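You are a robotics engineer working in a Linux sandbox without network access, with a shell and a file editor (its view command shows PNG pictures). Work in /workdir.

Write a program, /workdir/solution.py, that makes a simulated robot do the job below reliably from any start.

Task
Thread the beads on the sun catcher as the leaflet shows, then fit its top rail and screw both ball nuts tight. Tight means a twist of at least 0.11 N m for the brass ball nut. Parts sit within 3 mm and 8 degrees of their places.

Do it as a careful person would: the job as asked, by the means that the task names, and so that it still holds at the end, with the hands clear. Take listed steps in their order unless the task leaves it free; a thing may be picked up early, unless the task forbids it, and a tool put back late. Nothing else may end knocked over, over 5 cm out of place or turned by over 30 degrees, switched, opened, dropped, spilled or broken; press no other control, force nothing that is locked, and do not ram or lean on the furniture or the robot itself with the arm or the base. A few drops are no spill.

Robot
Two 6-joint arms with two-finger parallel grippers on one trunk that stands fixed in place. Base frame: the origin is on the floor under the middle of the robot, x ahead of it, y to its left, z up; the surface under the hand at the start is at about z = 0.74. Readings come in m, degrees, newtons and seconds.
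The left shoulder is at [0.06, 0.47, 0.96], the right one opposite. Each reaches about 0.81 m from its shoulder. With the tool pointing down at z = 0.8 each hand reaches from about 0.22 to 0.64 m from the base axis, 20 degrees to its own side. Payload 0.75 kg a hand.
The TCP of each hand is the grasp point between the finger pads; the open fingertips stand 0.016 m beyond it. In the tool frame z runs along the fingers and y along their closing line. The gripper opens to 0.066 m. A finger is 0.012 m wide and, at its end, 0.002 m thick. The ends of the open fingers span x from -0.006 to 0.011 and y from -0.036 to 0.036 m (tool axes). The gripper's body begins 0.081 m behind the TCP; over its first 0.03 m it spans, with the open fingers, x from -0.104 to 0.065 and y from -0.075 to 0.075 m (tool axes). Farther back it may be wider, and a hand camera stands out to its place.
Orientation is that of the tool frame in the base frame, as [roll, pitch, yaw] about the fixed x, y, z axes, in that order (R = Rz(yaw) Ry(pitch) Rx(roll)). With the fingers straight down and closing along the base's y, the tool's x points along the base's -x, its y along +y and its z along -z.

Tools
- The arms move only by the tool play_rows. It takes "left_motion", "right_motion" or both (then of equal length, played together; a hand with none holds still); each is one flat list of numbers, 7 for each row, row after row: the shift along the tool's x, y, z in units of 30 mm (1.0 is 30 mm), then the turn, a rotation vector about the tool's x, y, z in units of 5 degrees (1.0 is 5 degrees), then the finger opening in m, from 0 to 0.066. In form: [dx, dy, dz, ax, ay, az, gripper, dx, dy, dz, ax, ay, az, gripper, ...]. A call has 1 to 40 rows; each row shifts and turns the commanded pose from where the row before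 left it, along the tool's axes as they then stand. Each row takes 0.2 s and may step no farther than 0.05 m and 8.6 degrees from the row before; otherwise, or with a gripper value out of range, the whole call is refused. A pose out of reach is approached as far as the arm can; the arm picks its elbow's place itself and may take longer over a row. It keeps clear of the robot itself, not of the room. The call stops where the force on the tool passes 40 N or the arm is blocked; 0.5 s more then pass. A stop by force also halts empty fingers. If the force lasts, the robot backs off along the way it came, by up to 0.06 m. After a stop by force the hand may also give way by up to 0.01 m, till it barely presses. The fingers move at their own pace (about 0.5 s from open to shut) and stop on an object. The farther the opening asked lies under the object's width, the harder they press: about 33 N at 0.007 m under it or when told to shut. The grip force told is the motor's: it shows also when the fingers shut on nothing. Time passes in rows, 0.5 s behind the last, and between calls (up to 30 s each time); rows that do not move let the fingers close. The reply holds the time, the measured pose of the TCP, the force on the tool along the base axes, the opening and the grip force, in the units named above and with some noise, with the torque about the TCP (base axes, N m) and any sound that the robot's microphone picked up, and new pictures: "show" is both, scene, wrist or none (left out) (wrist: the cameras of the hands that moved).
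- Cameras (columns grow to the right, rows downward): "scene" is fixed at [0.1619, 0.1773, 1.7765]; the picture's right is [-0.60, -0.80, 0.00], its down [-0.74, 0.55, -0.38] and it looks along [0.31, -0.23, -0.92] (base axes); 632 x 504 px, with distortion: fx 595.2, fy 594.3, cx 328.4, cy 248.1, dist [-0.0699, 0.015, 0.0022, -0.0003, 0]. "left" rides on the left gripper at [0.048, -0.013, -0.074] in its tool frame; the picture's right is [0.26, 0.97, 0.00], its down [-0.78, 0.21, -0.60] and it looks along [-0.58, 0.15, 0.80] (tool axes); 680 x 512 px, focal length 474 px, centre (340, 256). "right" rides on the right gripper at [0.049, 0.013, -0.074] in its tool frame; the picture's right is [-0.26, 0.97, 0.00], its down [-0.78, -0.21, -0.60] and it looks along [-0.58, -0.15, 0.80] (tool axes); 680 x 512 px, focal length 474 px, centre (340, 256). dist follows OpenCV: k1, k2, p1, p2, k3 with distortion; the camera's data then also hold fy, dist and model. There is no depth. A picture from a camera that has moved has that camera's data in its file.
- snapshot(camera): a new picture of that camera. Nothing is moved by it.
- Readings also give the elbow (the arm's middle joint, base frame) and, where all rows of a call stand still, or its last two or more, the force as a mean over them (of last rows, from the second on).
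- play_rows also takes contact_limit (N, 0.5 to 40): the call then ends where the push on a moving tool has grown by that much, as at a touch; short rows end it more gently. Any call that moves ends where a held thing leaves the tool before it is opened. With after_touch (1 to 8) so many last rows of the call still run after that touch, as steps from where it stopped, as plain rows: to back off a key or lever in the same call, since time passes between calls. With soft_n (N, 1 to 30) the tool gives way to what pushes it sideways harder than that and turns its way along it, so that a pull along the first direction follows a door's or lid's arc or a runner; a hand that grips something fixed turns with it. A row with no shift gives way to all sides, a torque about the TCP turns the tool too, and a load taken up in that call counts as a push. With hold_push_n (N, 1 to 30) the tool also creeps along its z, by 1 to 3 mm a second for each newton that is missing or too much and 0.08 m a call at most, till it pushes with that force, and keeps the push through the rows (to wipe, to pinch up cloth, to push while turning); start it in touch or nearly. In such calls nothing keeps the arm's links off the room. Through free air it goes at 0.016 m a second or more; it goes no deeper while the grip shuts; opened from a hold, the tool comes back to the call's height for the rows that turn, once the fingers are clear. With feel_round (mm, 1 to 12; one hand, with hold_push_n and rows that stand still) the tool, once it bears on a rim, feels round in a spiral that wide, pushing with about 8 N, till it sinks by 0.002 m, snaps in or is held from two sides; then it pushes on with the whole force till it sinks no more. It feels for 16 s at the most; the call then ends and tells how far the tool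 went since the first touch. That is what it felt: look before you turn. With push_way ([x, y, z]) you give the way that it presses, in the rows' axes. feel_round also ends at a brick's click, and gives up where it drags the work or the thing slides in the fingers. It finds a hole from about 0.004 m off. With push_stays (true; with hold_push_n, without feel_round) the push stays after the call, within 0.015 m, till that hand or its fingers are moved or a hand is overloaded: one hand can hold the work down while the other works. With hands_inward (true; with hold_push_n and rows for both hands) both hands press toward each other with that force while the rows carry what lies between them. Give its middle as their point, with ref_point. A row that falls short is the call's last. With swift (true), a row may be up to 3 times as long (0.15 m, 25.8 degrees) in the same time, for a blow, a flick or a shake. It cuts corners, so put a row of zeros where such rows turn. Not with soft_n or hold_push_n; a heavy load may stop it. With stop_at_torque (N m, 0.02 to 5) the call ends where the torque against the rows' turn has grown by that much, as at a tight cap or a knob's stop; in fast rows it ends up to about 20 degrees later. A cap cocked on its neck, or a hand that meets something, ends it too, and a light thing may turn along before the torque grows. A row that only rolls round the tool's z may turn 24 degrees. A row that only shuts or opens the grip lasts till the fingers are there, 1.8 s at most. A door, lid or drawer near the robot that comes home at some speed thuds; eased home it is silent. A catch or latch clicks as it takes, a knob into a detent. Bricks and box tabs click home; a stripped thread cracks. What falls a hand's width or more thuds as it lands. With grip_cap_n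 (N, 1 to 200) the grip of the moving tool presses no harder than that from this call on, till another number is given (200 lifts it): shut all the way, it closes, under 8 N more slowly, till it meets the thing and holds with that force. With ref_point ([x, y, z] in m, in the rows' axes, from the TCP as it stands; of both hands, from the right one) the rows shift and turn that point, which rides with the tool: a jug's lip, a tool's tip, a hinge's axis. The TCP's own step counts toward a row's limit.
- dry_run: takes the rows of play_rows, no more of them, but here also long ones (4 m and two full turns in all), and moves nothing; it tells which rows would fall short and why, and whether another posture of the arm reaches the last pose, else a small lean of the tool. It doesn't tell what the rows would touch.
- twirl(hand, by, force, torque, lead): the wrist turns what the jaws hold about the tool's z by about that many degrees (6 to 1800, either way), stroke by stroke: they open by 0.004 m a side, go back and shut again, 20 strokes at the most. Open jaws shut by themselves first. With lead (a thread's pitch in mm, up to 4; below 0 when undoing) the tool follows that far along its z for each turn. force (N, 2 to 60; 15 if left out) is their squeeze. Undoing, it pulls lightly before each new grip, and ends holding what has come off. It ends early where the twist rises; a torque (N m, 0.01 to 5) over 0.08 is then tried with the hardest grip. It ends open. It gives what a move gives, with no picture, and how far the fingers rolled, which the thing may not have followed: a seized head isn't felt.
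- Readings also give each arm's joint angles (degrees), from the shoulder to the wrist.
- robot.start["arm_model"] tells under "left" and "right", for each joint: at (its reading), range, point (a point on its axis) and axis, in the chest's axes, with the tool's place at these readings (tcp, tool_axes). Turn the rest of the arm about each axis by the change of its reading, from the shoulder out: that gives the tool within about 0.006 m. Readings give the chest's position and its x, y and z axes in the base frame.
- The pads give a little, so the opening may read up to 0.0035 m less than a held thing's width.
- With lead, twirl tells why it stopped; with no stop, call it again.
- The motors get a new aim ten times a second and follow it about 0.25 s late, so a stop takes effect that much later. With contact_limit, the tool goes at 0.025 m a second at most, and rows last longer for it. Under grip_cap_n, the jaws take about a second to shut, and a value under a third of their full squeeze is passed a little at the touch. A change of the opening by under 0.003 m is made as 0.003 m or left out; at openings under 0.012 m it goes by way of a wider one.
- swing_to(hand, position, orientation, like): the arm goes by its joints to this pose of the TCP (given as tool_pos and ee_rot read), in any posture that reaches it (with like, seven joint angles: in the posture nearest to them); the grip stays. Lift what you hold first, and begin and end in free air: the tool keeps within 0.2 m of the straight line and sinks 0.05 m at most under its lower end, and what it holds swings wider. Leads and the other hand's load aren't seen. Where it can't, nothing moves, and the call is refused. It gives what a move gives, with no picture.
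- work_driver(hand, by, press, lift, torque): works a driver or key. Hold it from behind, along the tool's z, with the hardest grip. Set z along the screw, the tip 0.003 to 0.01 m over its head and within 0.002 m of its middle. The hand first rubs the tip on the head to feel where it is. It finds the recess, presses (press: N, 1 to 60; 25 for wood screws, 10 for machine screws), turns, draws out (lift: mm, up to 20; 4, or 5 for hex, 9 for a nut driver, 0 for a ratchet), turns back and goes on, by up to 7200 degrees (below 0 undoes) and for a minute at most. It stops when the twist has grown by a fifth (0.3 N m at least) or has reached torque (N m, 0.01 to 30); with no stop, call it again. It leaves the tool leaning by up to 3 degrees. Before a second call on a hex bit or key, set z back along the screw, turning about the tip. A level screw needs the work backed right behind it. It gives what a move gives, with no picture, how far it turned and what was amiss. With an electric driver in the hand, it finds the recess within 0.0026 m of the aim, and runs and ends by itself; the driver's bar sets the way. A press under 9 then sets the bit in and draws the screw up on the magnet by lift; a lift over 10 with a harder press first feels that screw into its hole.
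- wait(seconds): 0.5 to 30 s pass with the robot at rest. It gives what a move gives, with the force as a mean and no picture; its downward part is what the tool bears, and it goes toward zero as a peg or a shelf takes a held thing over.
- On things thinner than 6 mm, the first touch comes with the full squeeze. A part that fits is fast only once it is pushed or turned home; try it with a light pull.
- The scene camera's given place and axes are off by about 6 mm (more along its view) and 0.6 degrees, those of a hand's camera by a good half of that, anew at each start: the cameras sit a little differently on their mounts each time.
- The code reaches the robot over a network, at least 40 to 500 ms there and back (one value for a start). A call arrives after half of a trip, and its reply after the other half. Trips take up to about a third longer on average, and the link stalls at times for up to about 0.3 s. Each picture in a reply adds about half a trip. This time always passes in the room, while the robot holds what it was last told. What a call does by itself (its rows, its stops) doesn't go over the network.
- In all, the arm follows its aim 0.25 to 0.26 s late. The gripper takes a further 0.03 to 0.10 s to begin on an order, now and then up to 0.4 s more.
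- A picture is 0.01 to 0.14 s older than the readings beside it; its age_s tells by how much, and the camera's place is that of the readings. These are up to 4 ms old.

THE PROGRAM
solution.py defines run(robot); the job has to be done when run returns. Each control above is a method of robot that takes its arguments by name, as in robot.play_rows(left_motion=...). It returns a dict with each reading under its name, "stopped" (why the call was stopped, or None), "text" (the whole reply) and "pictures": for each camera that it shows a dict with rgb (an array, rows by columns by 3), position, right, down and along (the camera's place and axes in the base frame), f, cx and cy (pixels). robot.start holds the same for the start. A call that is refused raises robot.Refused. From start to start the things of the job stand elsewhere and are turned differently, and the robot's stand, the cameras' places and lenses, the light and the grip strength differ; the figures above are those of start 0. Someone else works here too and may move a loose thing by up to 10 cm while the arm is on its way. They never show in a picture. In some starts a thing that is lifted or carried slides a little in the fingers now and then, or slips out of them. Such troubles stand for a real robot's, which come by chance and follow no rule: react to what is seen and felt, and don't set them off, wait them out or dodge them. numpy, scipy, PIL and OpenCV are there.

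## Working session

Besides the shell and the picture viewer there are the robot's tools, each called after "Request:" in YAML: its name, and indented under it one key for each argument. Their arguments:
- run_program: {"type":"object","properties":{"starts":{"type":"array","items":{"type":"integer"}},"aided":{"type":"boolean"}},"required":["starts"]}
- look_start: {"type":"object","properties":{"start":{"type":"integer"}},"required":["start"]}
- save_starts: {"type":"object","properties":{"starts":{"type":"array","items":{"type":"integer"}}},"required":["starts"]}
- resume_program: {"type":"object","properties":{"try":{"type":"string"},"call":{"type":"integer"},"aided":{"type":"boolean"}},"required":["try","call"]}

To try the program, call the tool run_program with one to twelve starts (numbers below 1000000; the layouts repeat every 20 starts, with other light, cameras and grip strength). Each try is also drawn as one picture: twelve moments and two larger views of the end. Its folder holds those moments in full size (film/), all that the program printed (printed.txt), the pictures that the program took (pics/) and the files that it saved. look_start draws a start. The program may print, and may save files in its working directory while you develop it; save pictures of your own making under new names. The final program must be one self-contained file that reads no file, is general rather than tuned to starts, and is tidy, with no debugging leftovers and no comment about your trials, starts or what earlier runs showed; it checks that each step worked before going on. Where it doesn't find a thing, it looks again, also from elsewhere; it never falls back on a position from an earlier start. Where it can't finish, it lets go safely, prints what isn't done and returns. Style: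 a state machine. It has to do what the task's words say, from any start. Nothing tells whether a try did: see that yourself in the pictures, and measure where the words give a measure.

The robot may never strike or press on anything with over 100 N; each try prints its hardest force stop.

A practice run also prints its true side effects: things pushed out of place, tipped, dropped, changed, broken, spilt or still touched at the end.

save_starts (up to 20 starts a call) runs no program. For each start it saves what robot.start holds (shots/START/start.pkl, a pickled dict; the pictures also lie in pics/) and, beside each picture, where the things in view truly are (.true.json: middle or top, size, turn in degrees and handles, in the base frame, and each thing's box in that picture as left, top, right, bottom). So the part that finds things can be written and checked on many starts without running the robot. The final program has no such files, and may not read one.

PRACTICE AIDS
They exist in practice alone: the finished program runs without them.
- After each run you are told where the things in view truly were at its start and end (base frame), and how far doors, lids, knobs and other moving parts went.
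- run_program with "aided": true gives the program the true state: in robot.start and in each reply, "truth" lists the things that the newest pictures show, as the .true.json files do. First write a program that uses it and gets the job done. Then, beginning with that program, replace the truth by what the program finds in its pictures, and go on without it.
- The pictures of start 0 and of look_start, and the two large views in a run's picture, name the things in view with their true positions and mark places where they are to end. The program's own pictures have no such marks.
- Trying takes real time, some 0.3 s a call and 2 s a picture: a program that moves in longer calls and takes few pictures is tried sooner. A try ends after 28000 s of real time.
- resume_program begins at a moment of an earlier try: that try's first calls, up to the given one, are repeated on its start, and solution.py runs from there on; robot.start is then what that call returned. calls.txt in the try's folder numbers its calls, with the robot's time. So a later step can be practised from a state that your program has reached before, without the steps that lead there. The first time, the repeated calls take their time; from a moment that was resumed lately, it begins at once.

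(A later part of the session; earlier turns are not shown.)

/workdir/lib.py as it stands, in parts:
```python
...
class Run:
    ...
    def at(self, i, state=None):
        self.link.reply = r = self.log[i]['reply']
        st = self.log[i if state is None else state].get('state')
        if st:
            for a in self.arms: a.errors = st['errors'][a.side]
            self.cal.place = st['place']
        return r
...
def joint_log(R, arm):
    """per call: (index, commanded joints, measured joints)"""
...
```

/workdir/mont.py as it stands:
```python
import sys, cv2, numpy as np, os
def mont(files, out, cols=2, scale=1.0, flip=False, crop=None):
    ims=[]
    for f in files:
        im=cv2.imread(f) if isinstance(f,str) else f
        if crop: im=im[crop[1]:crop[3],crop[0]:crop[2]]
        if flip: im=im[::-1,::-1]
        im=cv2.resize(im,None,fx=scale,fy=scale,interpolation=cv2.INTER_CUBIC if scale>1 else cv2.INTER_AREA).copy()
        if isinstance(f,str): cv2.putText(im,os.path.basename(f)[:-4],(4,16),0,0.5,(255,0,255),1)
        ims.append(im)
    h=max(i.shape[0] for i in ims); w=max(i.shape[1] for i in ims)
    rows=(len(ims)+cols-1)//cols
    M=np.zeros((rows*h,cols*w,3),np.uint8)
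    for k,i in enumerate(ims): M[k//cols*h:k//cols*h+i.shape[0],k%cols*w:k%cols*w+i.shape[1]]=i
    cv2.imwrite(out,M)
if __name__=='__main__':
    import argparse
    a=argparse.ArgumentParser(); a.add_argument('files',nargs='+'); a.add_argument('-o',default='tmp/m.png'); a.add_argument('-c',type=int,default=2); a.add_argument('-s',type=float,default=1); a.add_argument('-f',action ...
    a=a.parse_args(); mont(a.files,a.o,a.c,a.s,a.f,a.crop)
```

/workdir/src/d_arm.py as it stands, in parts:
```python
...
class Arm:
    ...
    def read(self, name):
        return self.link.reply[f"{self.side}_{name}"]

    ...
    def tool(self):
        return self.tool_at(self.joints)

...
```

Request:
run_program:
  starts: [0,1,2,5]
  aided: true

```text
start 0: the program ran to its end; ended at 2074 s after 1027 calls; force stops 0; side effects: none; picture: runs/023_start0/film.png
truly, at the start (base frame, m): sun catcher frame middle [0.582, -0.07, 0.812], turned -94.0 degrees; big blue round bead middle [0.572, 0.186, 0.755], turned 157.0 degrees; big green bicone bead middle [0.449, 0.019, 0.75], turned -25.0 degrees; big yellow round bead middle [0.455, -0.215, 0.75], turned 106.0 degrees; big red barrel bead middle [0.544, -0.284, 0.755], turned 140.0 degrees; big purple bicone bead middle [0.421, 0.113, 0.75], turned -84.0 degrees; big green bicone bead middle [0.416, -0.409, 0.755], turned -36.0 degrees; big yellow round bead middle [0.416, 0.268, 0.75], turned -57.0 degrees; big orange round bead middle [0.522, -0.349, 0.755], turned -44.0 degrees; big blue round bead middle [0.52, 0.137, 0.755], turned 141.0 degrees; big red barrel bead middle [0.544, -0.206, 0.75], turned -89.0 degrees; big blue round bead middle [0.47, 0.156, 0.755], turned 36.0 degrees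; big green bicone bead middle [0.456, 0.328, 0.75], turned 50.0 degrees; big yellow round bead middle [0.54, 0.073, 0.75], turned 1.0 degrees; big red barrel bead middle [0.488, 0.28, 0.755], turned -90.0 degrees; big purple bicone bead middle [0.473, -0.442, 0.755], turned -26.0 degrees
truly, at the end (base frame, m): sun catcher frame middle [0.328, -0.088, 0.812], turned -96.0 degrees; big blue round bead middle [0.325, -0.128, 0.772], turned 159.0 degrees; big green bicone bead middle [0.332, -0.049, 0.792], turned 62.0 degrees; big yellow round bead middle [0.332, -0.049, 0.812], turned -22.0 degrees; big red barrel bead middle [0.325, -0.128, 0.832], turned -151.0 degrees; big green bicone bead middle [0.325, -0.128, 0.792], turned -21.0 degrees; big yellow round bead middle [0.328, -0.089, 0.792], turned 62.0 degrees; big orange round bead middle [0.328, -0.089, 0.812], turned -27.0 degrees; big blue round bead middle [0.328, -0.089, 0.832], turned 152.0 degrees; big red barrel bead middle [0.328, -0.088, 0.852], turned -34.0 degrees; big blue round bead middle [0.332, -0.049, 0.772], turned 10.0 degrees; big green bicone bead middle [0.328, -0.088, 0.772], turned -172.0 degrees; big yellow round bead middle [0.325, -0.128, 0.812], turned -3.0 degrees; big red barrel bead middle [0.332, -0.049, 0.832], turned 134.0 degrees; big purple bicone bead middle [0.332, -0.049, 0.852], turned -121.0 degrees; top rail middle [0.329, -0.089, 0.87], turned -96.0 degrees
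Setback: the nut isn't to be seen on its stud.
The sun catcher is assembled.
cpu 68 calls 1028

start 1: the program ran to its end; ended at 1248 s after 466 calls; force stops 0; side effects: none; picture: runs/023_start1/film.png
truly, at the start (base frame, m): sun catcher frame middle [0.51, -0.047, 0.812], turned -126.0 degrees; big blue round bead middle [0.489, 0.264, 0.755], turned -5.0 degrees; big green bicone bead middle [0.509, 0.121, 0.75], turned 53.0 degrees; big yellow round bead middle [0.388, -0.168, 0.75], turned -111.0 degrees; big red barrel bead middle [0.391, -0.284, 0.755], turned -90.0 degrees; big purple bicone bead middle [0.47, 0.204, 0.755], turned -86.0 degrees; big green bicone bead middle [0.396, -0.357, 0.755], turned 167.0 degrees; big yellow round bead middle [0.491, 0.376, 0.75], turned 14.0 degrees; big orange round bead middle [0.44, -0.286, 0.755], turned -90.0 degrees; big blue round bead middle [0.434, 0.25, 0.755], turned -123.0 degrees; big red barrel bead middle [0.437, -0.243, 0.755], turned 119.0 degrees; big blue round bead middle [0.519, 0.207, 0.755], turned -65.0 degrees; big green bicone bead middle [0.365, 0.259, 0.75], turned 172.0 degrees; big yellow round bead middle [0.398, 0.105, 0.75], turned 108.0 degrees; big red barrel bead middle [0.362, 0.318, 0.75], turned -104.0 degrees; big purple bicone bead middle [0.336, -0.207, 0.75], turned 155.0 degrees
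truly, at the end (base frame, m): sun catcher frame middle [0.294, -0.07, 0.812], turned 93.0 degrees; big blue round bead middle [0.291, -0.029, 0.772], turned -172.0 degrees; big green bicone bead middle [0.509, 0.121, 0.75], turned 53.0 degrees; big yellow round bead middle [0.388, -0.168, 0.75], turned -111.0 degrees; big red barrel bead middle [0.391, -0.284, 0.755], turned -90.0 degrees; big purple bicone bead middle [0.47, 0.204, 0.755], turned -86.0 degrees; big green bicone bead middle [0.293, -0.069, 0.772], turned 60.0 degrees; big yellow round bead middle [0.293, -0.069, 0.792], turned -162.0 degrees; big orange round bead middle [0.44, -0.286, 0.755], turned -90.0 degrees; big red barrel bead middle [0.437, -0.243, 0.755], turned 119.0 degrees; big blue round bead middle [0.519, 0.207, 0.755], turned -65.0 degrees; big green bicone bead middle [0.295, -0.109, 0.792], turned -99.0 degrees; big yellow round bead middle [0.398, 0.105, 0.75], turned 108.0 degrees; big red barrel bead middle [0.362, 0.318, 0.75], turned -104.0 degrees; big purple bicone bead middle [0.336, -0.207, 0.75], turned 155.0 degrees; top rail middle [0.543, -0.3, 0.75], turned -90.0 degrees
Setback: the green bead isn't where it was.
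Setback: the green bead isn't where it was.
Setback: the green bead isn't where it was.
Setback: the green bead isn't where it was.
Setback: the green bead isn't where it was.
Setback: the green bead isn't where it was.
Setback: the green bead isn't where it was.
Setback: the green bead isn't where it was.
Setback: the green bead isn't where it was.
Not done: green at 40 mm, yellow at -40 mm, orange at 0 mm, yellow at 40 mm, red at -40 mm, blue at 0 mm, red at 40 mm, purple at -40 mm, red at 0 mm, purple at 40 mm, rail at 0 mm, nut at -88 mm, nut at 88 mm, twist at -88 mm, twist at 88 mm
cpu 98 calls 467

start 2: the program ran to its end; ended at 2412 s after 1170 calls; force stops 0; side effects: none; picture: runs/023_start2/film.png
truly, at the start (base frame, m): sun catcher frame middle [0.431, -0.149, 0.812], turned 59.0 degrees; big blue round bead middle [0.371, 0.149, 0.75], turned -91.0 degrees; big green bicone bead middle [0.325, 0.017, 0.75], turned 124.0 degrees; big yellow round bead middle [0.413, -0.315, 0.755], turned 115.0 degrees; big red barrel bead middle [0.483, -0.309, 0.755], turned -26.0 degrees; big purple bicone bead middle [0.492, 0.019, 0.75], turned -153.0 degrees; big green bicone bead middle [0.334, -0.324, 0.75], turned 102.0 degrees; big yellow round bead middle [0.499, 0.235, 0.755], turned 83.0 degrees; big orange round bead middle [0.395, -0.37, 0.755], turned 114.0 degrees; big blue round bead middle [0.421, 0.022, 0.75], turned 138.0 degrees; big red barrel bead middle [0.485, -0.405, 0.755], turned -69.0 degrees; big blue round bead middle [0.446, 0.159, 0.755], turned 140.0 degrees; big green bicone bead middle [0.404, 0.242, 0.755], turned -172.0 degrees; big yellow round bead middle [0.509, 0.15, 0.755], turned -136.0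 degrees; big red barrel bead middle [0.467, 0.236, 0.755], turned -54.0 degrees; big purple bicone bead middle [0.337, -0.503, 0.751], turned 10.0 degrees
truly, at the end (base frame, m): sun catcher frame middle [0.312, -0.126, 0.812], turned 91.0 degrees; big blue round bead middle [0.311, -0.086, 0.772], turned 58.0 degrees; big green bicone bead middle [0.314, -0.166, 0.792], turned 115.0 degrees; big yellow round bead middle [0.312, -0.126, 0.792], turned 113.0 degrees; big red barrel bead middle [0.312, -0.126, 0.852], turned -78.0 degrees; big purple bicone bead middle [0.311, -0.086, 0.852], turned 56.0 degrees; big green bicone bead middle [0.312, -0.126, 0.772], turned 121.0 degrees; big yellow round bead middle [0.311, -0.086, 0.812], turned -177.0 degrees; big orange round bead middle [0.312, -0.125, 0.812], turned 122.0 degrees; big blue round bead middle [0.312, -0.125, 0.832], turned 163.0 degrees; big red barrel bead middle [0.313, -0.166, 0.832], turned -19.0 degrees; big blue round bead middle [0.313, -0.165, 0.772], turned -168.0 degrees; big green bicone bead middle [0.311, -0.086, 0.792], turned -145.0 degrees; big yellow round bead middle [0.313, -0.165, 0.812], turned -109.0 degrees; big red barrel bead middle [0.311, -0.086, 0.832], turned 165.0 degrees; big purple bicone bead middle [0.313, -0.166, 0.852], turned -97.0 degrees
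Setback: the frame isn't where it was.
Setback: the purple bead has turned in the fingers.
Setback: the right arm stopped: stopped in row 5 (right hand): the held thing left the tool; the commanded pose is now the measured one.
Setback: the nut isn't where it was.
Setback: the nut isn't where it was.
Setback: the nut isn't where it was.
Setback: the nut isn't where it was.
Setback: the nut didn't come up.
Setback: the nut has turned in the fingers.
Setback: the nut has turned in the fingers.
Setback: the nut has turned in the fingers.
Setback: the nut has turned in the fingers.
Setback: the nut has turned in the fingers.
Not done: nut at 88 mm, twist at -88 mm, twist at 88 mm
cpu 104 calls 1171

start 5: the program ran to its end; ended at 2128 s after 1227 calls; force stops 0; side effects: none; picture: runs/023_start5/film.png
truly, at the start (base frame, m): sun catcher frame middle [0.379, -0.097, 0.812], turned -162.0 degrees; big blue round bead middle [0.45, 0.198, 0.755], turned 84.0 degrees; big green bicone bead middle [0.358, 0.146, 0.755], turned -58.0 degrees; big yellow round bead middle [0.324, -0.21, 0.75], turned -81.0 degrees; big red barrel bead middle [0.457, -0.33, 0.755], turned -19.0 degrees; big purple bicone bead middle [0.418, 0.131, 0.755], turned -90.0 degrees; big green bicone bead middle [0.359, -0.43, 0.755], turned 180.0 degrees; big yellow round bead middle [0.464, 0.286, 0.755], turned 12.0 degrees; big orange round bead middle [0.408, -0.31, 0.755], turned -17.0 degrees; big blue round bead middle [0.396, 0.194, 0.755], turned 115.0 degrees; big red barrel bead middle [0.333, -0.273, 0.755], turned -148.0 degrees; big blue round bead middle [0.374, 0.044, 0.75], turned 39.0 degrees; big green bicone bead middle [0.482, 0.33, 0.75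], turned 10.0 degrees; big yellow round bead middle [0.455, 0.15, 0.755], turned -6.0 degrees; big red barrel bead middle [0.404, 0.289, 0.755], turned -127.0 degrees; big purple bicone bead middle [0.28, -0.259, 0.75], turned 66.0 degrees
truly, at the end (base frame, m): sun catcher frame middle [0.331, -0.052, 0.812], turned 151.0 degrees; big blue round bead middle [0.366, -0.071, 0.772], turned -60.0 degrees; big green bicone bead middle [0.366, -0.071, 0.792], turned 102.0 degrees; big yellow round bead middle [0.296, -0.033, 0.812], turned -26.0 degrees; big red barrel bead middle [0.33, -0.052, 0.852], turned -145.0 degrees; big purple bicone bead middle [0.366, -0.071, 0.852], turned 30.0 degrees; big green bicone bead middle [0.33, -0.052, 0.772], turned 147.0 degrees; big yellow round bead middle [0.33, -0.052, 0.792], turned -91.0 degrees; big orange round bead middle [0.33, -0.052, 0.812], turned -54.0 degrees; big blue round bead middle [0.295, -0.032, 0.772], turned -26.0 degrees; big red barrel bead middle [0.366, -0.071, 0.832], turned 160.0 degrees; big blue round bead middle [0.33, -0.052, 0.832], turned 161.0 degrees; big green bicone bead middle [0.295, -0.032, 0.792], turned -118.0 degrees; big yellow round bead middle [0.366, -0.071, 0.812], turned 105.0 degrees; big red barrel bead middle [0.296, -0.033, 0.832], turned 147.0 degrees; big purple bicone bead middle [0.296, -0.033, 0.852], turned 47.0 degrees
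Setback: the red bead isn't where it was.
The sun catcher is assembled.
cpu 49 calls 1228
```

View /workdir/runs/023_start5/film.png

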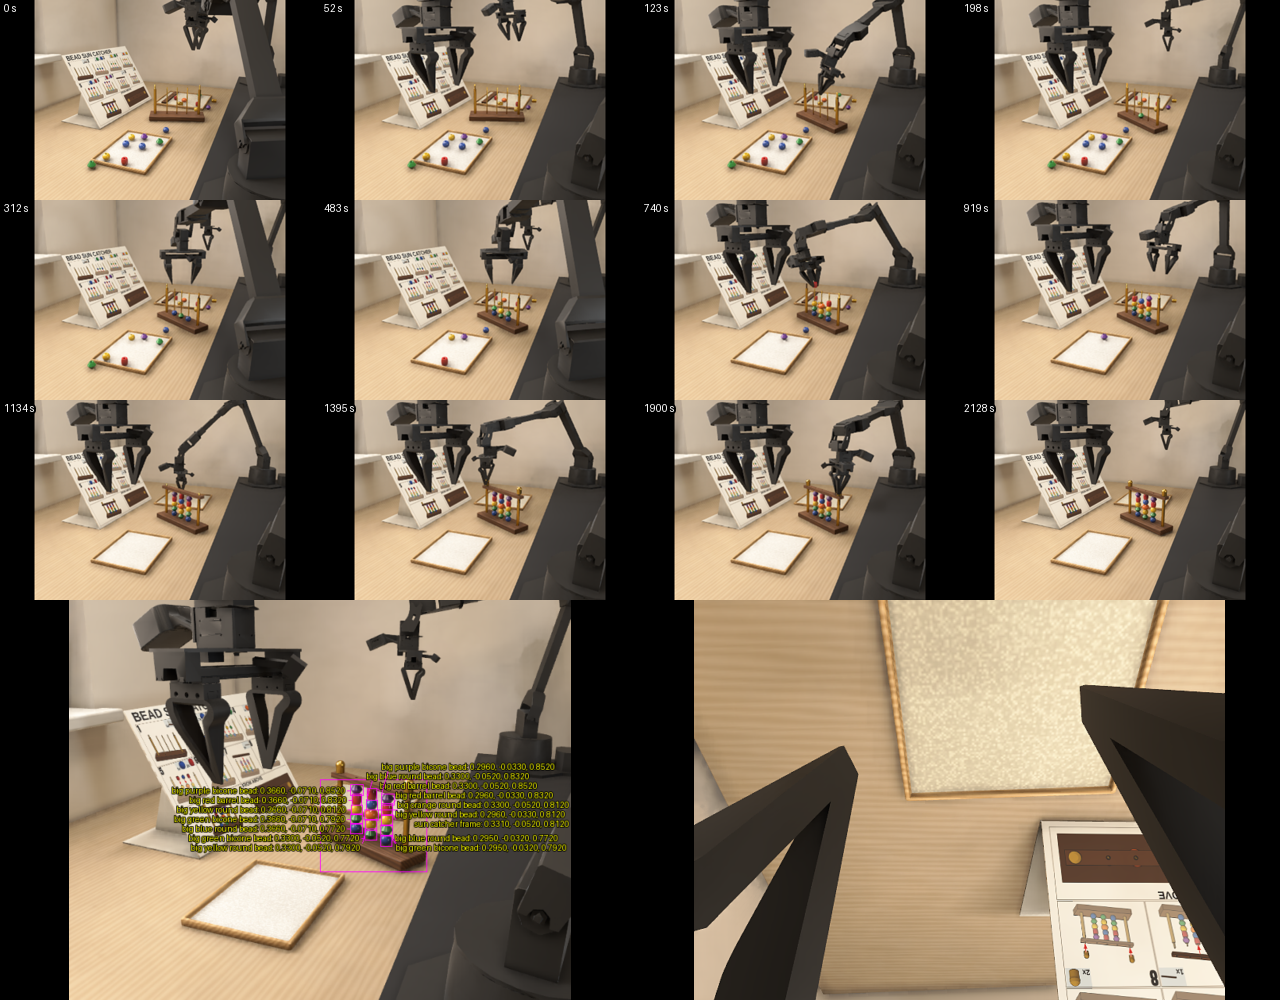

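```bash
cd /workdir; for r in 023_start0 023_start5; do echo $r; grep -E "tight|TROUBLE|started|stopped|state (reach_nut|check|recover)" runs/$r/notes.txt | awk '{n=substr($1,2)+0; if (n>600) print}' | cut -c1-200; done
```

```text
023_start0
[631 1293s] started [-0.56  1.33 -3.06] [-0.4, -1.1, 4.3]
[634 1297s] state check 634
[681 1398s] started [ 0.67  1.89 -3.09] [-0.7, -1.0, 5.5]
[684 1403s] state check 684
[685 1409s] state reach_nut 685
[735 1513s] TROUBLE the nut isn't to be seen on its stud
[735 1513s] state recover 735
[754 1564s] state reach_nut 754
[798 1659s] stopped stopped in row 5 (right hand): the torque grew by the amount asked; the commanded pose is now the measured one
[799 1660s] stroke stopped in row 5 (right hand): the torque grew by the amount -124.660 [-0.03, -0.03, 0.03] -7.8 0.017
[799 1660s] state tighten 799
[810 1672s] tight 0.06 [0.16 0.2  0.14] 4.8
[814 1678s] state check 814
[815 1682s] state reach_nut 815
[900 1875s] stopped stopped in row 7 (right hand): the torque grew by the amount asked; the commanded pose is now the measured one
[901 1876s] stroke stopped in row 7 (right hand): the torque grew by the amount -113.412 [-0.12, 0.02, -0.12] 2.9 0.017
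[901 1876s] state tighten 901
[914 1893s] not tight 0.06 [0.11 0.12 0.17 0.15 0.1  0.1  0.13 0.12 0.01 0.08 0.09] 4.7
[927 1915s] stopped stopped in row 2 (right hand): the torque grew by the amount asked; the commanded pose is now the measured one
[928 1916s] stroke stopped in row 2 (right hand): the torque grew by the amount -143.198 [-0.12, 0.08, 0.01] 2.9 0.017
[928 1916s] state tighten 928
[935 1924s] stopped stopped in row 3 (right hand): the held thing left the tool; the commanded pose is now the measured one
[938 1928s] not tight 0.06 [ 0.06  0.1   0.13  0.08  0.   -0.04 -0.02 -0.01] 0.6
[952 1952s] stopped stopped in row 2 (right hand): the torque grew by the amount asked; the commanded pose is now the measured one
[953 1953s] stroke stopped in row 2 (right hand): the torque grew by the amount -142.929 [-0.21, -0.03, -0.11] 4.6 0.017
[953 1953s] state tighten 953
[968 1972s] not tight 0.06 [0.11 0.1  0.04 0.11 0.12 0.07 0.06 0.06 0.02 0.03 0.09] 4.1
[982 1995s] stopped stopped in row 3 (right hand): the torque grew by the amount asked; the commanded pose is now the measured one
[983 1996s] stroke stopped in row 3 (right hand): the torque grew by the amount -141.940 [-0.02, -0.06, 0.08] 0.1 0.017
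[983 1996s] state tighten 983
[998 2015s] not tight 0.06 [0.14 0.15 0.17 0.07 0.09 0.13 0.2  0.07 0.08 0.15 0.06] 4.1
[1009 2033s] stopped stopped in row 3 (right hand): the torque grew by the amount asked; the commanded pose is now the measured one
[1010 2034s] stroke stopped in row 3 (right hand): the torque grew by the amount -142.159 [-0.16, 0.06, -0.02] 3.0 0.017
[1010 2034s] state tighten 1010
[1017 2042s] tight 0.06 [0.21 0.19 0.11] 6.6
[1021 2047s] state check 1021
023_start5
[618 1176s] started [-0.29  2.31 -3.59] [-0.6, -0.9, 3.6]
[621 1180s] state check 621
[671 1274s] started [-0.73  1.17 -3.83] [-2.5, -2.5, 5.1]
[674 1278s] state check 674
[675 1284s] state reach_nut 675
[755 1446s] stopped stopped in row 7 (right hand): the torque grew by the amount asked; the commanded pose is now the measured one
[756 1447s] stroke stopped in row 7 (right hand): the torque grew by the amount -116.626 [-0.08, -0.1, -0.07] -5.7 0.017
[756 1447s] state tighten 756
[775 1467s] not tight 0.05 [0.08 0.06 0.08 0.13 0.15 0.11 0.05 0.09 0.04 0.07 0.05] 3.0
[791 1491s] stopped stopped in row 2 (right hand): the torque grew by the amount asked; the commanded pose is now the measured one
[792 1492s] stroke stopped in row 2 (right hand): the torque grew by the amount -143.129 [-0.12, 0.02, 0.05] 0.2 0.017
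[792 1492s] state tighten 792
[803 1504s] not tight 0.05 [0.13 0.1  0.06 0.1  0.09 0.02 0.04 0.04 0.02] 3.9
[811 1516s] stopped stopped in row 3 (right hand): the torque grew by the amount asked; the commanded pose is now the measured one
[812 1517s] stroke stopped in row 3 (right hand): the torque grew by the amount -142.805 [-0.22, -0.02, 0.02] 1.5 0.017
[812 1517s] state tighten 812
[824 1531s] not tight 0.05 [ 0.13  0.12  0.09  0.11  0.12  0.1   0.02 -0.07  0.04  0.01] 6.4
[832 1542s] stopped stopped in row 3 (right hand): the torque grew by the amount asked; the commanded pose is now the measured one
[833 1543s] stroke stopped in row 3 (right hand): the torque grew by the amount -141.469 [-0.07, -0.1, 0.05] 0.3 0.017
[833 1543s] state tighten 833
[843 1554s] not tight 0.05 [ 0.15  0.11  0.1  -0.07 -0.03  0.01  0.  ] 6.5
[857 1575s] stopped stopped in row 3 (right hand): the torque grew by the amount asked; the commanded pose is now the measured one
[858 1576s] stroke stopped in row 3 (right hand): the torque grew by the amount -142.451 [0.04, -0.08, -0.08] 0.8 0.017
[858 1576s] state tighten 858
[873 1594s] not tight 0.05 [ 0.04  0.12 -0.01  0.08  0.15  0.11  0.17  0.12  0.11  0.11 -0.06] 0.9
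[887 1614s] stopped stopped in row 3 (right hand): the torque grew by the amount asked; the commanded pose is now the measured one
[888 1615s] stroke stopped in row 3 (right hand): the torque grew by the amount -142.670 [-0.02, -0.11, -0.12] 0.5 0.017
[888 1615s] state tighten 888
[903 1632s] not tight 0.05 [0.14 0.12 0.13 0.17 0.13 0.09 0.16 0.19 0.14 0.11 0.06] 3.3
[914 1648s] stopped stopped in row 3 (right hand): the torque grew by the amount asked; the commanded pose is now the measured one
[915 1649s] stroke stopped in row 3 (right hand): the torque grew by the amount -142.146 [-0.06, 0.02, -0.01] -0.4 0.017
[915 1649s] state tighten 915
[926 1662s] tight 0.05 [0.15 0.12 0.13 0.14 0.08 0.06 0.14 0.17 0.19] 1.9
[930 1667s] state check 930
[931 1672s] state reach_nut 931
[1009 1838s] stopped stopped in row 7 (right hand): the torque grew by the amount asked; the commanded pose is now the measured one
[1010 1839s] stroke stopped in row 7 (right hand): the torque grew by the amount -114.968 [-0.08, -0.07, 0.07] -0.4 0.017
[1010 1839s] state tighten 1010
[1023 1854s] not tight 0.05 [ 0.09  0.13  0.15  0.1   0.1   0.11  0.11  0.    0.01 -0.01  0.01] 5.4
[1036 1873s] stopped stopped in row 3 (right hand): the torque grew by the amount asked; the commanded pose is now the measured one
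[1037 1874s] stroke stopped in row 3 (right hand): the torque grew by the amount -142.441 [0.0, -0.04, -0.01] -0.1 0.017
[1037 1874s] state tighten 1037
[1050 1890s] not tight 0.05 [0.08 0.01 0.07 0.12 0.08 0.1  0.01 0.13 0.15 0.16 0.1 ] 0.4
[1058 1901s] stopped stopped in row 2 (right hand): the torque grew by the amount asked; the commanded pose is now the measured one
[1059 1902s] stroke stopped in row 2 (right hand): the torque grew by the amount -142.795 [0.03, -0.01, 0.03] 0.2 0.017
[1059 1902s] state tighten 1059
[1073 1918s] not tight 0.05 [0.04 0.05 0.13 0.1  0.1  0.09 0.08 0.09 0.   0.   0.04] -0.2
[1075 1920s] stopped stopped in row 1 (right hand): the held thing left the tool; the commanded pose is now the measured one
[1077 1924s] state reach_nut 1077
[1094 1949s] stopped stopped in row 2 (right hand): the torque grew by the amount asked; the commanded pose is now the measured one
[1095 1950s] stroke stopped in row 2 (right hand): the torque grew by the amount -143.850 [-0.12, -0.02, -0.17] 0.4 0.017
[1095 1950s] state tighten 1095
[1107 1964s] not tight 0.05 [0.09 0.09 0.08 0.14 0.13 0.14 0.09 0.01 0.09 0.15 0.13] 1.0
[1118 1980s] stopped stopped in row 2 (right hand): the torque grew by the amount asked; the commanded pose is now the measured one
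[1119 1981s] stroke stopped in row 2 (right hand): the torque grew by the amount -143.409 [-0.05, -0.02, -0.03] 1.5 0.017
[1119 1981s] state tighten 1119
[1131 1996s] stopped stopped in row 3 (right hand): the held thing left the tool; the commanded pose is now the measured one
[1132 1996s] not tight 0.05 [ 0.06  0.05  0.11  0.04 -0.01  0.05  0.01 -0.03 -0.01  0.  ] 2.5
[1146 2017s] stopped stopped in row 2 (right hand): the torque grew by the amount asked; the commanded pose is now the measured one
[1147 2018s] stroke stopped in row 2 (right hand): the torque grew by the amount -142.905 [-0.11, 0.0, -0.07] 0.4 0.017
[1147 2018s] state tighten 1147
[1161 2035s] not tight 0.05 [0.1  0.07 0.05 0.08 0.05 0.07 0.13 0.16 0.09 0.15 0.18] -0.2
[1169 2046s] stopped stopped in row 2 (right hand): the torque grew by the amount asked; the commanded pose is now the measured one
[1170 2047s] stroke stopped in row 2 (right hand): the torque grew by the amount -143.326 [0.1, -0.05, 0.03] 0.0 0.016
[1170 2047s] state tighten 1170
[1185 2064s] stopped stopped in row 3 (right hand): the held thing left the tool; the commanded pose is now the measured one
[1186 2065s] not tight 0.05 [ 0.05  0.07  0.12  0.05  0.11  0.13  0.08  0.02  0.    0.03 -0.04] 1.1
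[1190 2071s] state reach_nut 1190
[1207 2096s] stopped stopped in row 3 (right hand): the torque grew by the amount asked; the commanded pose is now the measured one
[1208 2097s] stroke stopped in row 3 (right hand): the torque grew by the amount -142.239 [-0.14, -0.04, -0.08] -0.1 0.017
[1208 2097s] state tighten 1208
[1218 2109s] tight 0.05 [0.12 0.06 0.06 0.06 0.11 0.09 0.18 0.18 0.14] 2.1
[1222 2114s] state check 1222
```

```bash
cd /workdir && grep -E "check \[|frame now" runs/023_start5/notes.txt | tail -6 | cut -c1-110; grep -E "check \[|frame now" runs/023_start0/notes.txt | tail -5 | cut -c1-110; python - <<'E'
from lib import *
R=Run('023_start5'); arm=R.arms[1]
J={i:(c,m) for i,c,m in joint_log(R,arm)}
for a,b in ((750,777),(886,905)):
  for i in range(a,b):
    R.at(i)
    if i in J: print(i,R.log[i]['stack'][-4:-2],'cmd %.1f got %.1f'%(J[i][0][5],J[i][1][5]),arm.tool.p*1000,np.array(arm.read('moment')),np.array(arm.read('contact_force')),arm.opening)
print(R.log[770]['reply']['text'][:1500])
E
grep -E "^\[(7[4-9]|8|9[0-3]).* nut \[" runs/023_start5/notes.txt | cut -c1-120 | head -50
```

```text
[570 1089s] check [348.32 -55.51 -30.32] [ 1.36 -0.66  0.56  0.53 -0.27  0.58] [88.  0.  0.  7.  0.  8.  0.  8
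[622 1186s] check [348.48 -55.42 -30.08] [-0.06  0.11  0.01 -0.21 -0.03 -0.24] [17. 12.  0.  0.] [18 16  0  0]
[675 1284s] check [348.01 -55.86 -30.3 ] [-0.    0.03 -0.01 -0.01 -0.11 -0.27] [16. 23.  0.  0.] [24 23  0  0]
[931 1672s] check [347.72 -57.01 -32.82] [-0.02  0.06  0.03  0.02 -0.01  0.16] [16. 22.  0.  0.] [22 22  0  0]
[1223 2119s] check [331.41 -52.43 -29.33] [0. 0. 0. 0. 0. 0.] [0. 0. 0. 0.] [0. 0. 0. 0.] absent: [0. 0. 0. 0.
[1224 2122s] check [331.51 -52.41 -29.32] [ 0.06 -0.13 -0.01 -0.03 -0.05 -0.26] [18. 20.  0.  0.] [22 22  0  0
[565 1163s] check [346.74 -89.24 -85.86] [ 0.2  -1.02  0.31  0.1   0.16 -0.23] [134.   5.   0.  10.   0.   6. 
[635 1303s] check [346.56 -89.66 -85.57] [-0.05 -0.25 -0.   -0.26  0.05 -0.46] [15. 21.  0.  0.] [24 23  0  0]
[685 1409s] check [346.91 -89.35 -85.58] [-0.1   0.22  0.   -0.15  0.07 -0.09] [21. 22.  0.  0.] [28 26  0  0]
[815 1682s] check [348.95 -94.41 -85.59] [-0.05  0.26  0.02 -0.09  0.08  0.04] [22. 22.  0.  0.] [27 24  0  0]
[1024 2067s] check [328.13 -87.11 -95.14] [-0.29 -0.1  -0.03 -0.28  0.12 -0.81] [7. 7. 0. 0.] [8 7 0 0] absent
750 ['work', 'run_down'] cmd 95.3 got 94.8 [ 423.42 -102.18  898.46] [ 0.1  -0.04  0.05] [-1.7  0.5 -0.4] 0.0173
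751 ['work', 'wind_back'] cmd 95.3 got 95.1 [ 423.92 -101.77  898.27] [-0.01 -0.01  0.02] [ 0.8  0.7 -0.1] 0.0462
752 ['work', 'wind_back'] cmd -144.7 got -144.4 [ 425.01 -102.07  898.78] [-0.06  0.05  0.  ] [2.  1.2 0.7] 0.0462
753 ['work', 'wind_back'] cmd -144.8 got -144.4 [ 425.11 -102.07  898.78] [-0.03  0.01 -0.02] [2.1 1.6 0.6] 0.0462
754 ['work', 'run_down'] cmd -144.8 got -144.6 [ 425.51 -102.67  898.89] [-0.2  -0.04 -0.03] [3.  2.5 1.8] 0.0173
755 ['work', 'run_down'] cmd -115.7 got -115.7 [ 424.82 -103.88  898.87] [ 0.07  0.07 -0.16] [ 0.  -0.1 -0.1] 0.0173
756 ['work', 'run_down'] cmd -115.9 got -116.6 [ 424.42 -103.19  899.56] [-0.08 -0.1  -0.07] [-1.9 -0.8 -5.7] 0.0173
757 ['tighten', 'sink'] cmd -115.9 got -116.7 [ 424.32 -102.28  900.17] [-0.14  0.04  0.  ] [-1.3  0.3 -5.4] 0.0173
758 ['tighten', 'sink'] cmd -115.9 got -116.7 [ 424.41 -101.57  900.37] [-0.18  0.08  0.  ] [-1.2 -1.6 -5. ] 0.0173
759 ['tighten', 'sink'] cmd -115.9 got -116.9 [ 425.2  -100.87  900.26] [-0.1   0.06  0.04] [-0.1  0.6 -4.5] 0.0173
760 ['tighten', 'sink'] cmd -116.0 got -116.8 [425.99 -99.86 900.37] [-0.12  0.05  0.09] [ 0.8  0.9 -4.3] 0.0173
761 ['tighten', 'sink'] cmd -116.0 got -116.8 [426.69 -99.55 899.59] [-0.08  0.09  0.02] [ 1.6  1.8 -2.6] 0.0173
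762 ['tighten', 'sink'] cmd -116.0 got -116.8 [427.18 -99.75 898.88] [-0.12  0.07 -0.01] [1.5 1.2 0.8] 0.0173
763 ['tighten', 'sink'] cmd -116.0 got -116.7 [427.28 -99.65 898.89] [-0.2   0.09 -0.03] [1.4 0.2 3.1] 0.0173
764 ['tighten', 'sink'] cmd -116.0 got -116.8 [427.48 -99.45 898.89] [-0.21  0.1  -0.05] [-0.1  0.6  5.4] 0.0173
765 ['work', 'tighten'] cmd -112.0 got -113.4 [427.67 -98.74 898.99] [-0.08  0.06  0.13] [1.  1.1 4.3] 0.0173
766 ['work', 'tighten'] cmd -108.0 got -109.3 [428.07 -99.03 899.02] [-0.01  0.11  0.11] [1.5 1.  5. ] 0.0173
767 ['work', 'tighten'] cmd -104.0 got -105.6 [428.57 -99.43 898.91] [-0.05 -0.07  0.13] [ 0.2 -1.   3.3] 0.0171
768 ['work', 'tighten'] cmd -100.0 got -101.1 [428.18 -99.93 898.81] [-0.05  0.12  0.18] [0.6 1.2 3.3] 0.0173
769 ['work', 'tighten'] cmd -96.0 got -97.5 [428.68 -99.83 898.82] [-0.04 -0.09  0.2 ] [ 0.6 -2.1  1.8] 0.0173
770 ['work', 'tighten'] cmd -92.0 got -93.6 [ 428.97 -100.03  898.81] [ 0.   -0.07  0.16] [ 0.6 -1.   2.9] 0.0173
771 ['work', 'tighten'] cmd -88.0 got -89.5 [ 429.37 -100.53  899.11] [-0.16  0.18  0.1 ] [0.6 0.3 6.5] 0.017
772 ['work', 'tighten'] cmd -84.0 got -85.9 [ 429.57 -101.14  898.8 ] [-0.05  0.04  0.14] [0.  0.1 3.8] 0.017
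773 ['work', 'tighten'] cmd -80.0 got -81.4 [ 429.97 -101.64  898.81] [-0.03 -0.02  0.09] [-0.5 -1.1  3. ] 0.0166
774 ['work', 'tighten'] cmd -76.0 got -77.9 [ 430.27 -102.05  899.1 ] [-0.05 -0.03  0.12] [-0.5 -0.9  2.7] 0.0165
775 ['work', 'tighten'] cmd -72.0 got -73.7 [ 430.37 -102.45  899.2 ] [-0.03 -0.03  0.1 ] [-0.9 -2.   3. ] 0.016
776 ['work', 'tighten'] cmd -73.0 got -73.6 [ 430.37 -102.54  899.22] [-0.01  0.04 -0.03] [ 0.6 -0.2  3.1] 0.016
886 ['work', 'run_down'] cmd -144.0 got -144.2 [ 421.21 -103.26  897.77] [-0.04 -0.06 -0.04] [-1.4 -1.5  1.2] 0.0173
887 ['work', 'run_down'] cmd -142.4 got -142.4 [ 422.69 -101.95  897.48] [-0.07  0.03 -0.16] [ 1.9  1.6 -0.6] 0.0173
888 ['work', 'run_down'] cmd -142.1 got -142.7 [ 421.8  -103.27  897.96] [-0.02 -0.11 -0.12] [-2.5 -2.4  0.5] 0.0173
889 ['tighten', 'sink'] cmd -142.1 got -142.8 [ 422.3  -102.45  897.58] [-0.04  0.1   0.04] [ 1.4  0.4 -0.2] 0.0173
890 ['tighten', 'sink'] cmd -142.1 got -142.8 [ 422.69 -102.15  897.48] [-0.05  0.08  0.04] [0.5 0.7 0.2] 0.0173
891 ['tighten', 'sink'] cmd -142.1 got -142.8 [ 422.79 -102.15  897.38] [-0.18  0.07  0.05] [0.3 0.  2.7] 0.0173
892 ['tighten', 'sink'] cmd -142.1 got -142.8 [ 422.88 -102.04  897.59] [-0.18  0.1  -0.01] [1.9 1.1 5.1] 0.0173
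893 ['work', 'tighten'] cmd -138.1 got -139.8 [ 423.28 -101.54  897.59] [-0.14  0.02  0.19] [1.5 0.5 3.9] 0.0173
894 ['work', 'tighten'] cmd -134.1 got -135.5 [ 422.78 -102.24  897.59] [ 0.06 -0.03  0.17] [-1.4 -0.9 -0.3] 0.0173
895 ['work', 'tighten'] cmd -130.1 got -131.7 [ 423.88 -101.84  897.39] [-0.09  0.04  0.18] [1.5 0.4 4.8] 0.0174
896 ['work', 'tighten'] cmd -126.1 got -127.5 [ 423.58 -102.34  897.39] [-0.03 -0.04  0.22] [ 0.1 -2.   0.2] 0.0174
897 ['work', 'tighten'] cmd -122.1 got -123.8 [ 423.58 -102.34  897.39] [ 0.01 -0.07  0.18] [-1.3 -2.1  0.4] 0.0173
898 ['work', 'tighten'] cmd -118.1 got -119.6 [ 423.68 -102.34  897.29] [-0.11 -0.03  0.14] [1.7 0.7 0.5] 0.0173
899 ['work', 'tighten'] cmd -114.1 got -115.7 [ 423.38 -102.24  897.28] [-0.01  0.01  0.21] [ 0.7 -0.7  2.1] 0.0173
900 ['work', 'tighten'] cmd -110.1 got -111.9 [ 423.08 -102.24  897.3 ] [-0.1  -0.04  0.24] [-0.5 -1.2 -0.1] 0.0173
901 ['work', 'tighten'] cmd -106.1 got -107.7 [ 423.28 -102.14  897.29] [ 0.08 -0.09  0.19] [ 0.1 -2.6 -0.5] 0.0173
902 ['work', 'tighten'] cmd -102.1 got -103.7 [ 423.38 -102.14  897.29] [ 0.05 -0.12  0.16] [-0.2 -1.9  0.3] 0.0173
903 ['work', 'tighten'] cmd -98.1 got -99.4 [ 423.48 -102.04  897.19] [-0.06  0.04  0.11] [1.2 0.1 3.3] 0.0173
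904 ['work', 'tighten'] cmd -99.1 got -99.4 [ 423.48 -102.04  897.19] [ 0.06  0.06 -0.02] [-1.3 -0.4  1.3] 0.0173
clock: 1461.0
left_tool_pos: [0.3277, 0.4152, 1.0155]
left_ee_rot: [-177.6, 0.0, 170.3]
left_contact_force: [-0.3, 0.8, -0.5]
left_mean force: [0.03, -0.08, 0.06]
left_moment: [0.0, 0.0, -0.01]
left_opening: 0.0659
left_grasp_force: 0.0
left_joint angles: [9.8, -15.5, 0.0, 115.1, 2.5, 80.4, -0.4]
left_elbow: [0.0379, 0.474, 1.265]
right_tool_pos: [0.428, -0.1005, 0.8991]
right_ee_rot: [-179.2, 1.1, -42.0]
right_contact_force: [0.6, -1.0, 2.9]
right_mean force: [-0.01, -1.0, 2.74]
right_moment: [0.0, -0.07, 0.16]
right_opening: 0.0173
right_grasp_force: 26.1
right_joint angles: [44.7, 36.5, 0.0, 66.4, 1.1, 76.4, -93.6]
right_elbow: [0.2211, -0.3111, 1.166]
right joints allow a turn about the tool's z of: [260.0, -80.0]
chest position: [-0.0001, 0.0002, 0.96]
chest axes: [[1.0, 0.0, 0.0], [0.0, 1.0, 0.0], [0.0, 0.0, 1.0]]
[743 1413s] nut [-1.3  -0.05  3.95] in tool [1.11 0.5  9.65] [37. 27.  0.  0.] [63 38  0  0]
[744 1416s] nut [ 2.09 -1.48  3.9 ] in tool [-0.38  1.28  9.74] [39. 33.  0.  0.] [60 39  0  0]
[751 1435s] nut [-1.46 -0.76  3.74] in tool [ 1.49 -0.42  7.18] [48. 31.  0.  0.] [64 40  0  0]
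[752 1438s] nut [ 1.84 -2.75  3.68] in tool [0.66 1.05 7.75] [35. 33.  0.  0.] [61 40  0  0]
[778 1471s] nut [ 3.11 -0.21  3.7 ] in tool [-1.12 -0.48 14.24] [35. 28.  0.  0.] [60 36  0  0]
[779 1473s] nut [3.97 1.79 3.57] in tool [ 1.35 -1.25 16.76] [39. 26.  0.  0.] [61 35  0  0]
[782 1477s] nut [4.13 1.67 3.46] in tool [-0.67 -0.43 16.29] [35. 32.  0.  0.] [58 36  0  0]
[785 1482s] nut [4.05 1.68 3.37] in tool [-1.03 -0.08 12.47] [33. 33.  0.  0.] [61 37  0  0]
[788 1487s] nut [3.96 1.66 3.28] in tool [ 0.62 -0.72  8.5 ] [40. 32.  0.  0.] [65 39  0  0]
[806 1508s] nut [ 2.83 -0.27  3.18] in tool [1.04 1.99 8.74] [44. 34.  0.  0.] [63 39  0  0]
[808 1512s] nut [2.82 0.38 3.11] in tool [0.83 1.05 9.34] [44. 33.  0.  0.] [63 38  0  0]
[827 1535s] nut [1.27 0.58 3.12] in tool [-0.99  1.82  9.87] [47. 33.  0.  0.] [61 39  0  0]
[829 1538s] nut [2.1  1.74 2.99] in tool [ 0.16 -0.57  9.24] [40. 35.  0.  0.] [62 38  0  0]
[846 1558s] nut [ 1.17 -0.47  2.9 ] in tool [-1.67  1.48  8.92] [40. 33.  0.  0.] [60 39  0  0]
[848 1562s] nut [0.86 0.02 2.84] in tool [-2.24  1.23  9.05] [40. 29.  0.  0.] [61 38  0  0]
[851 1566s] nut [2.15 1.24 2.69] in tool [ 1.18 -0.62  5.86] [35. 33.  0.  0.] [65 40  0  0]
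[854 1571s] nut [1.1  0.46 2.69] in tool [ 0.6  -0.04  6.94] [42. 33.  0.  0.] [62 40  0  0]
[876 1597s] nut [-1.05 -3.7   2.54] in tool [-0.28  2.79  6.25] [48. 34.  0.  0.] [62 40  0  0]
[878 1601s] nut [-0.57 -2.16  2.44] in tool [-2.37  1.32  8.35] [37. 35.  0.  0.] [60 39  0  0]
[881 1605s] nut [-0.65 -2.13  2.42] in tool [0.11 0.1  5.41] [34. 37.  0.  0.] [64 41  0  0]
[884 1610s] nut [-0.71 -2.31  2.37] in tool [ 1.05 -0.26  6.46] [39. 34.  0.  0.] [63 40  0  0]
[906 1636s] nut [-1.04 -4.43  2.26] in tool [1.93 0.35 9.86] [57. 38.  0.  0.] [66 39  0  0]
[908 1639s] nut [-0.51 -3.71  2.19] in tool [-0.27  2.19 11.63] [39. 30.  0.  0.] [63 37  0  0]
[911 1644s] nut [-0.63 -3.83  2.15] in tool [1.23 1.59 8.47] [41. 34.  0.  0.] [66 39  0  0]
[932 1675s] nut [-0.19 -0.45  5.62] in tool [-2.11 -0.5  62.04] [39. 20.  0.  0.] [57 24  0  0]
[939 1684s] nut [-0.15 -0.85  5.65] in tool [ 0.33  0.66 10.68] [38. 35.  0.  0.] [61 40  0  0]
```

```bash
cd /workdir && cat e5.py | head -70; python - <<'E'
from lib import *
for name in ('017_start0','018_start0','019_start0'):
    R=Run(name); M=[(i,e['reply']['right_moment'][2],e['reply']['right_opening'],e['reply']['right_grasp_force']) for i,e in enumerate(R.log)]
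    print(name,len(M),[m for m in M if m[1]>0.1])
E
```

```text
def exp(self):
    arm=self.right; nut=self.held
    arm.set_grip(.028)
    goal=self.room.frame.out([.088,0,.14735])
    arm.swing_to(arm.tool.shifted(UP*.025))
    P=[upright(goal+[-.003,-.003,.003])]
    STD=set(self.link.reply)
    def tell(tag,look=False):
        r=self.link.reply; s=''
        if look:
            v=arm.look(); fit,_=nut.fit([v],P[0],spread(1,1.5)); P[0]=fit.pose
            s=('nut',(fit.pose.p-goal)/MM,'in tool',v.tool.into(fit.pose.p)/MM,fit.found)
        note(tag,r['stopped'],'tool',(arm.tool.p-goal)/MM,'q6 %.1f lag %.1f'%(arm.joints[5],turn_of(arm.reading.R.T@arm.command.R)[2]),'M',r['right_moment'][2],'F',r['right_contact_force'],r['right_opening'],r['right_grasp_force'],{k:r[k] for k in r if k not in STD and 'mean force' not in k},*s,[t['yaw'] for t in truth('frame')])
    def roll(a,n,rest=1,**o):
        rows=[[0,0,0,0,0,a/5/n,arm.grip]]*n+arm.still(rest)
        st=arm.play(rows,**o)
        if not st: arm.command=Pose(arm.command.p,arm.command.R@turn_z(a))
        return st
    roll(-140,6)
    arm.hover(P[0].p+UP*.017,.6*MM); tell('hover',True)
    arm.sink(P[0].p[2]+.0085); tell('sunk',True)
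    for k in range(8):
        arm.set_grip(0,rest=5,grip_cap_n=15)
        st=roll(290,13,stop_at_torque=0.08); tell('rolled')
        if st: break
        arm.set_grip(.028); 
        roll(-290,13,show='wrist'); tell('back',True)
    arm.set_grip(.028); roll(-60-arm.joints[5],10,show='wrist'); tell('back',True)
    arm.set_grip(0,rest=5,grip_cap_n=200); tell('hard')
    for k in range(22):
        roll(4,1,rest=3,show='wrist' if k%4==3 else 'none'); tell('step')
    arm.set_grip(.028,show='both'); tell('open',True)
Job.exp=exp
017_start0 11 []
018_start0 51 []
019_start0 43 [(22, 0.13, 0.0158, 33.4), (23, 0.14, 0.0158, 33.1), (24, 0.24, 0.0158, 32.8), (25, 0.28, 0.0157, 33.0), (26, 0.19, 0.0157, 32.9), (27, 0.34, 0.0157, 33.0), (28, 0.3, 0.0157, 32.8), (29, 0.33, 0.0158, 33.7), (30, 0.29, 0.0162, 32.9), (31, 0.26, 0.0163, 33.1), (32, 0.24, 0.0163, 33.9), (33, 0.13, 0.0163, 32.6), (34, 0.16, 0.0158, 32.8), (35, 0.14, 0.0155, 33.1), (36, 0.15, 0.0154, 33.2), (37, 0.2, 0.0154, 33.0), (38, 0.22, 0.0154, 32.9), (40, 0.16, 0.015, 33.0), (41, 0.12, 0.015, 33.2)]
```

```bash
cd /workdir && cat > t22.py <<'E'
from lib import *
name=sys.argv[1]; R=Run(name); arm=R.arms[1]
J={i:(c,m) for i,c,m in joint_log(R,arm)}
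free=[(J[i][0][5]-J[i][1][5],R.log[i]['reply']['right_moment'][2]) for i in J if R.log[i]['stack'][-3:-1]==['run_down','roll'] or (len(R.log[i]['stack'])>3 and R.log[i]['stack'][-4]=='run_down' and R.log[i]['stack'][-3]=='roll')]
free=np.array(free); print('free lag/moment median',np.median(free,axis=0),'iqr',np.percentile(free,[25,75],axis=0).T.ravel())
cur=[];last=None
for i,e in enumerate(R.log):
    for n in e['notes']:
        if n[0]=='nut': last=n[1][2]
    if 'tighten' in e['stack'] and 'roll' in e['stack'] and i in J:
        R.at(i); cur.append((J[i][0][5]-J[i][1][5],arm.torque,arm.opening*1000,arm.load,arm.read('grasp_force'),arm.tool.p[2]*1000)); inhand=last
    elif cur and 'tighten' not in e['stack']:
        c=np.array(cur[:-1]); print(i,'hold',inhand,'z %.1f F %.0f'%(c[0,5],c[0,4]),'lag',np.round(c[:,0],1),'open',np.round(c[[0,-1],2],1),'M %.2f'%np.median(c[:,1])); cur=[]
E
python t22.py 023_start0; python t22.py 023_start5
```

```text
free lag/moment median [0.45 0.05] iqr [0.24 0.56 0.03 0.07]
815 hold [1.74 0.7  8.38] z 899.9 F 33 lag [1.1 1.2 0.8] open [17.  17.3] M 0.22
917 hold [0.87 0.9  8.78] z 899.0 F 34 lag [1.3 1.2 1.3 1.3 1.4 1.4 1.4 1.4 1.2 1.1 1.2] open [17.1 16.3] M 0.17
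941 hold [-0.27 -1.46  8.41] z 898.3 F 33 lag [1.4 1.3 1.4 1.7 1.5 0.  0.5 0.4 0.3] open [17.  0.] M 0.06
971 hold [ 0.01 -0.38  6.57] z 896.7 F 33 lag [1.6 1.1 1.4 1.3 1.2 1.4 1.2 1.2 1.1 1.1 1.1] open [17.1 15.4] M 0.13
1001 hold [ 0.39 -0.65  6.52] z 895.7 F 33 lag [1.3 1.5 1.5 1.3 1.3 1.6 1.5 1.6 1.4 1.7 1.7] open [17.1 16.5] M 0.19
1022 hold [-0.48 -0.19  8.67] z 897.3 F 33 lag [1.6 1.5 1.4] open [17.1 17. ] M 0.25
free lag/moment median [0.58 0.04] iqr [ 0.31  0.94 -0.01  0.06]
778 hold [0.66 1.05 7.75] z 899.0 F 26 lag [1.4 1.4 1.6 1.1 1.6 1.6 1.5 1.9 1.4 1.9 1.7] open [17.3 16. ] M 0.13
806 hold [ 0.62 -0.72  8.5 ] z 899.3 F 26 lag [1.4 1.3 0.8 1.1 1.5 0.8 1.2 1.1 1. ] open [17.3 14.1] M 0.11
827 hold [0.83 1.05 9.34] z 899.6 F 25 lag [1.1 1.3 1.4 1.  1.3 1.1 1.  0.6 1.3 1. ] open [17.3 12.6] M 0.15
846 hold [ 0.16 -0.57  9.24] z 899.6 F 26 lag [1.5 1.4 1.2 0.9 0.8 1.2 1.1] open [17.3 14.7] M 0.06
876 hold [ 0.6  -0.04  6.94] z 896.7 F 26 lag [1.3 1.3 1.6 1.5 1.7 1.6 1.6 1.5 1.5 1.6 1.2] open [17.1 14.7] M 0.16
906 hold [ 1.05 -0.26  6.46] z 897.6 F 26 lag [1.7 1.4 1.6 1.4 1.6 1.4 1.5 1.7 1.6 1.6 1.3] open [17.3 17.3] M 0.18
931 hold [1.23 1.59 8.47] z 898.1 F 26 lag [1.6 1.8 1.6 1.5 1.7 1.7 1.6 1.6 1.6] open [17.3 17.3] M 0.19
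1026 hold [1.11 0.36 9.73] z 900.4 F 26 lag [0.8 1.4 1.2 1.2 1.1 1.2 1.1 0.9 0.8 1.  0.7] open [17.1 14.1] M 0.15
1053 hold [0.27 0.4  6.17] z 896.0 F 26 lag [0.7 0.8 0.9 1.2 0.9 1.  1.  1.1 1.2 1.5 1.4] open [17.3 16.5] M 0.15
1076 hold [-0.36 -1.19  6.31] z 895.2 F 26 lag [1.2 1.2 1.1 1.4 1.4 1.5 1.5 1.4 1.2 1.  0.7] open [16.6 13.8] M 0.13
1110 hold [ 0.98 -0.49  7.34] z 896.6 F 26 lag [0.9 1.4 1.4 1.1 1.  0.9 0.9 1.2 1.2 1.3 1.5] open [17.4 17. ] M 0.14
1135 hold [-0.09  0.02  8.84] z 897.9 F 26 lag [1.  1.  1.1 1.2 0.9 1.1 0.7 0.9 0.7 0.  0.2] open [17.3  0. ] M 0.06
1164 hold [ 0.67 -0.9   6.96] z 895.1 F 26 lag [1.1 1.1 0.8 1.  1.3 1.1 1.3 1.1 1.2 1.4 1.3] open [17.  16.5] M 0.14
1189 hold [-0.53  0.25  6.31] z 894.5 F 26 lag [1.2 1.1 1.3 1.2 1.2 1.  1.3 1.1 1.2 1.  0.  0.4] open [16.2  0. ] M 0.10
1223 hold [ 1.03 -0.24  7.68] z 895.3 F 26 lag [1.6 1.4 1.1 1.1 1.1 1.5 1.3 1.4 1.4] open [17.1 16.3] M 0.16
```

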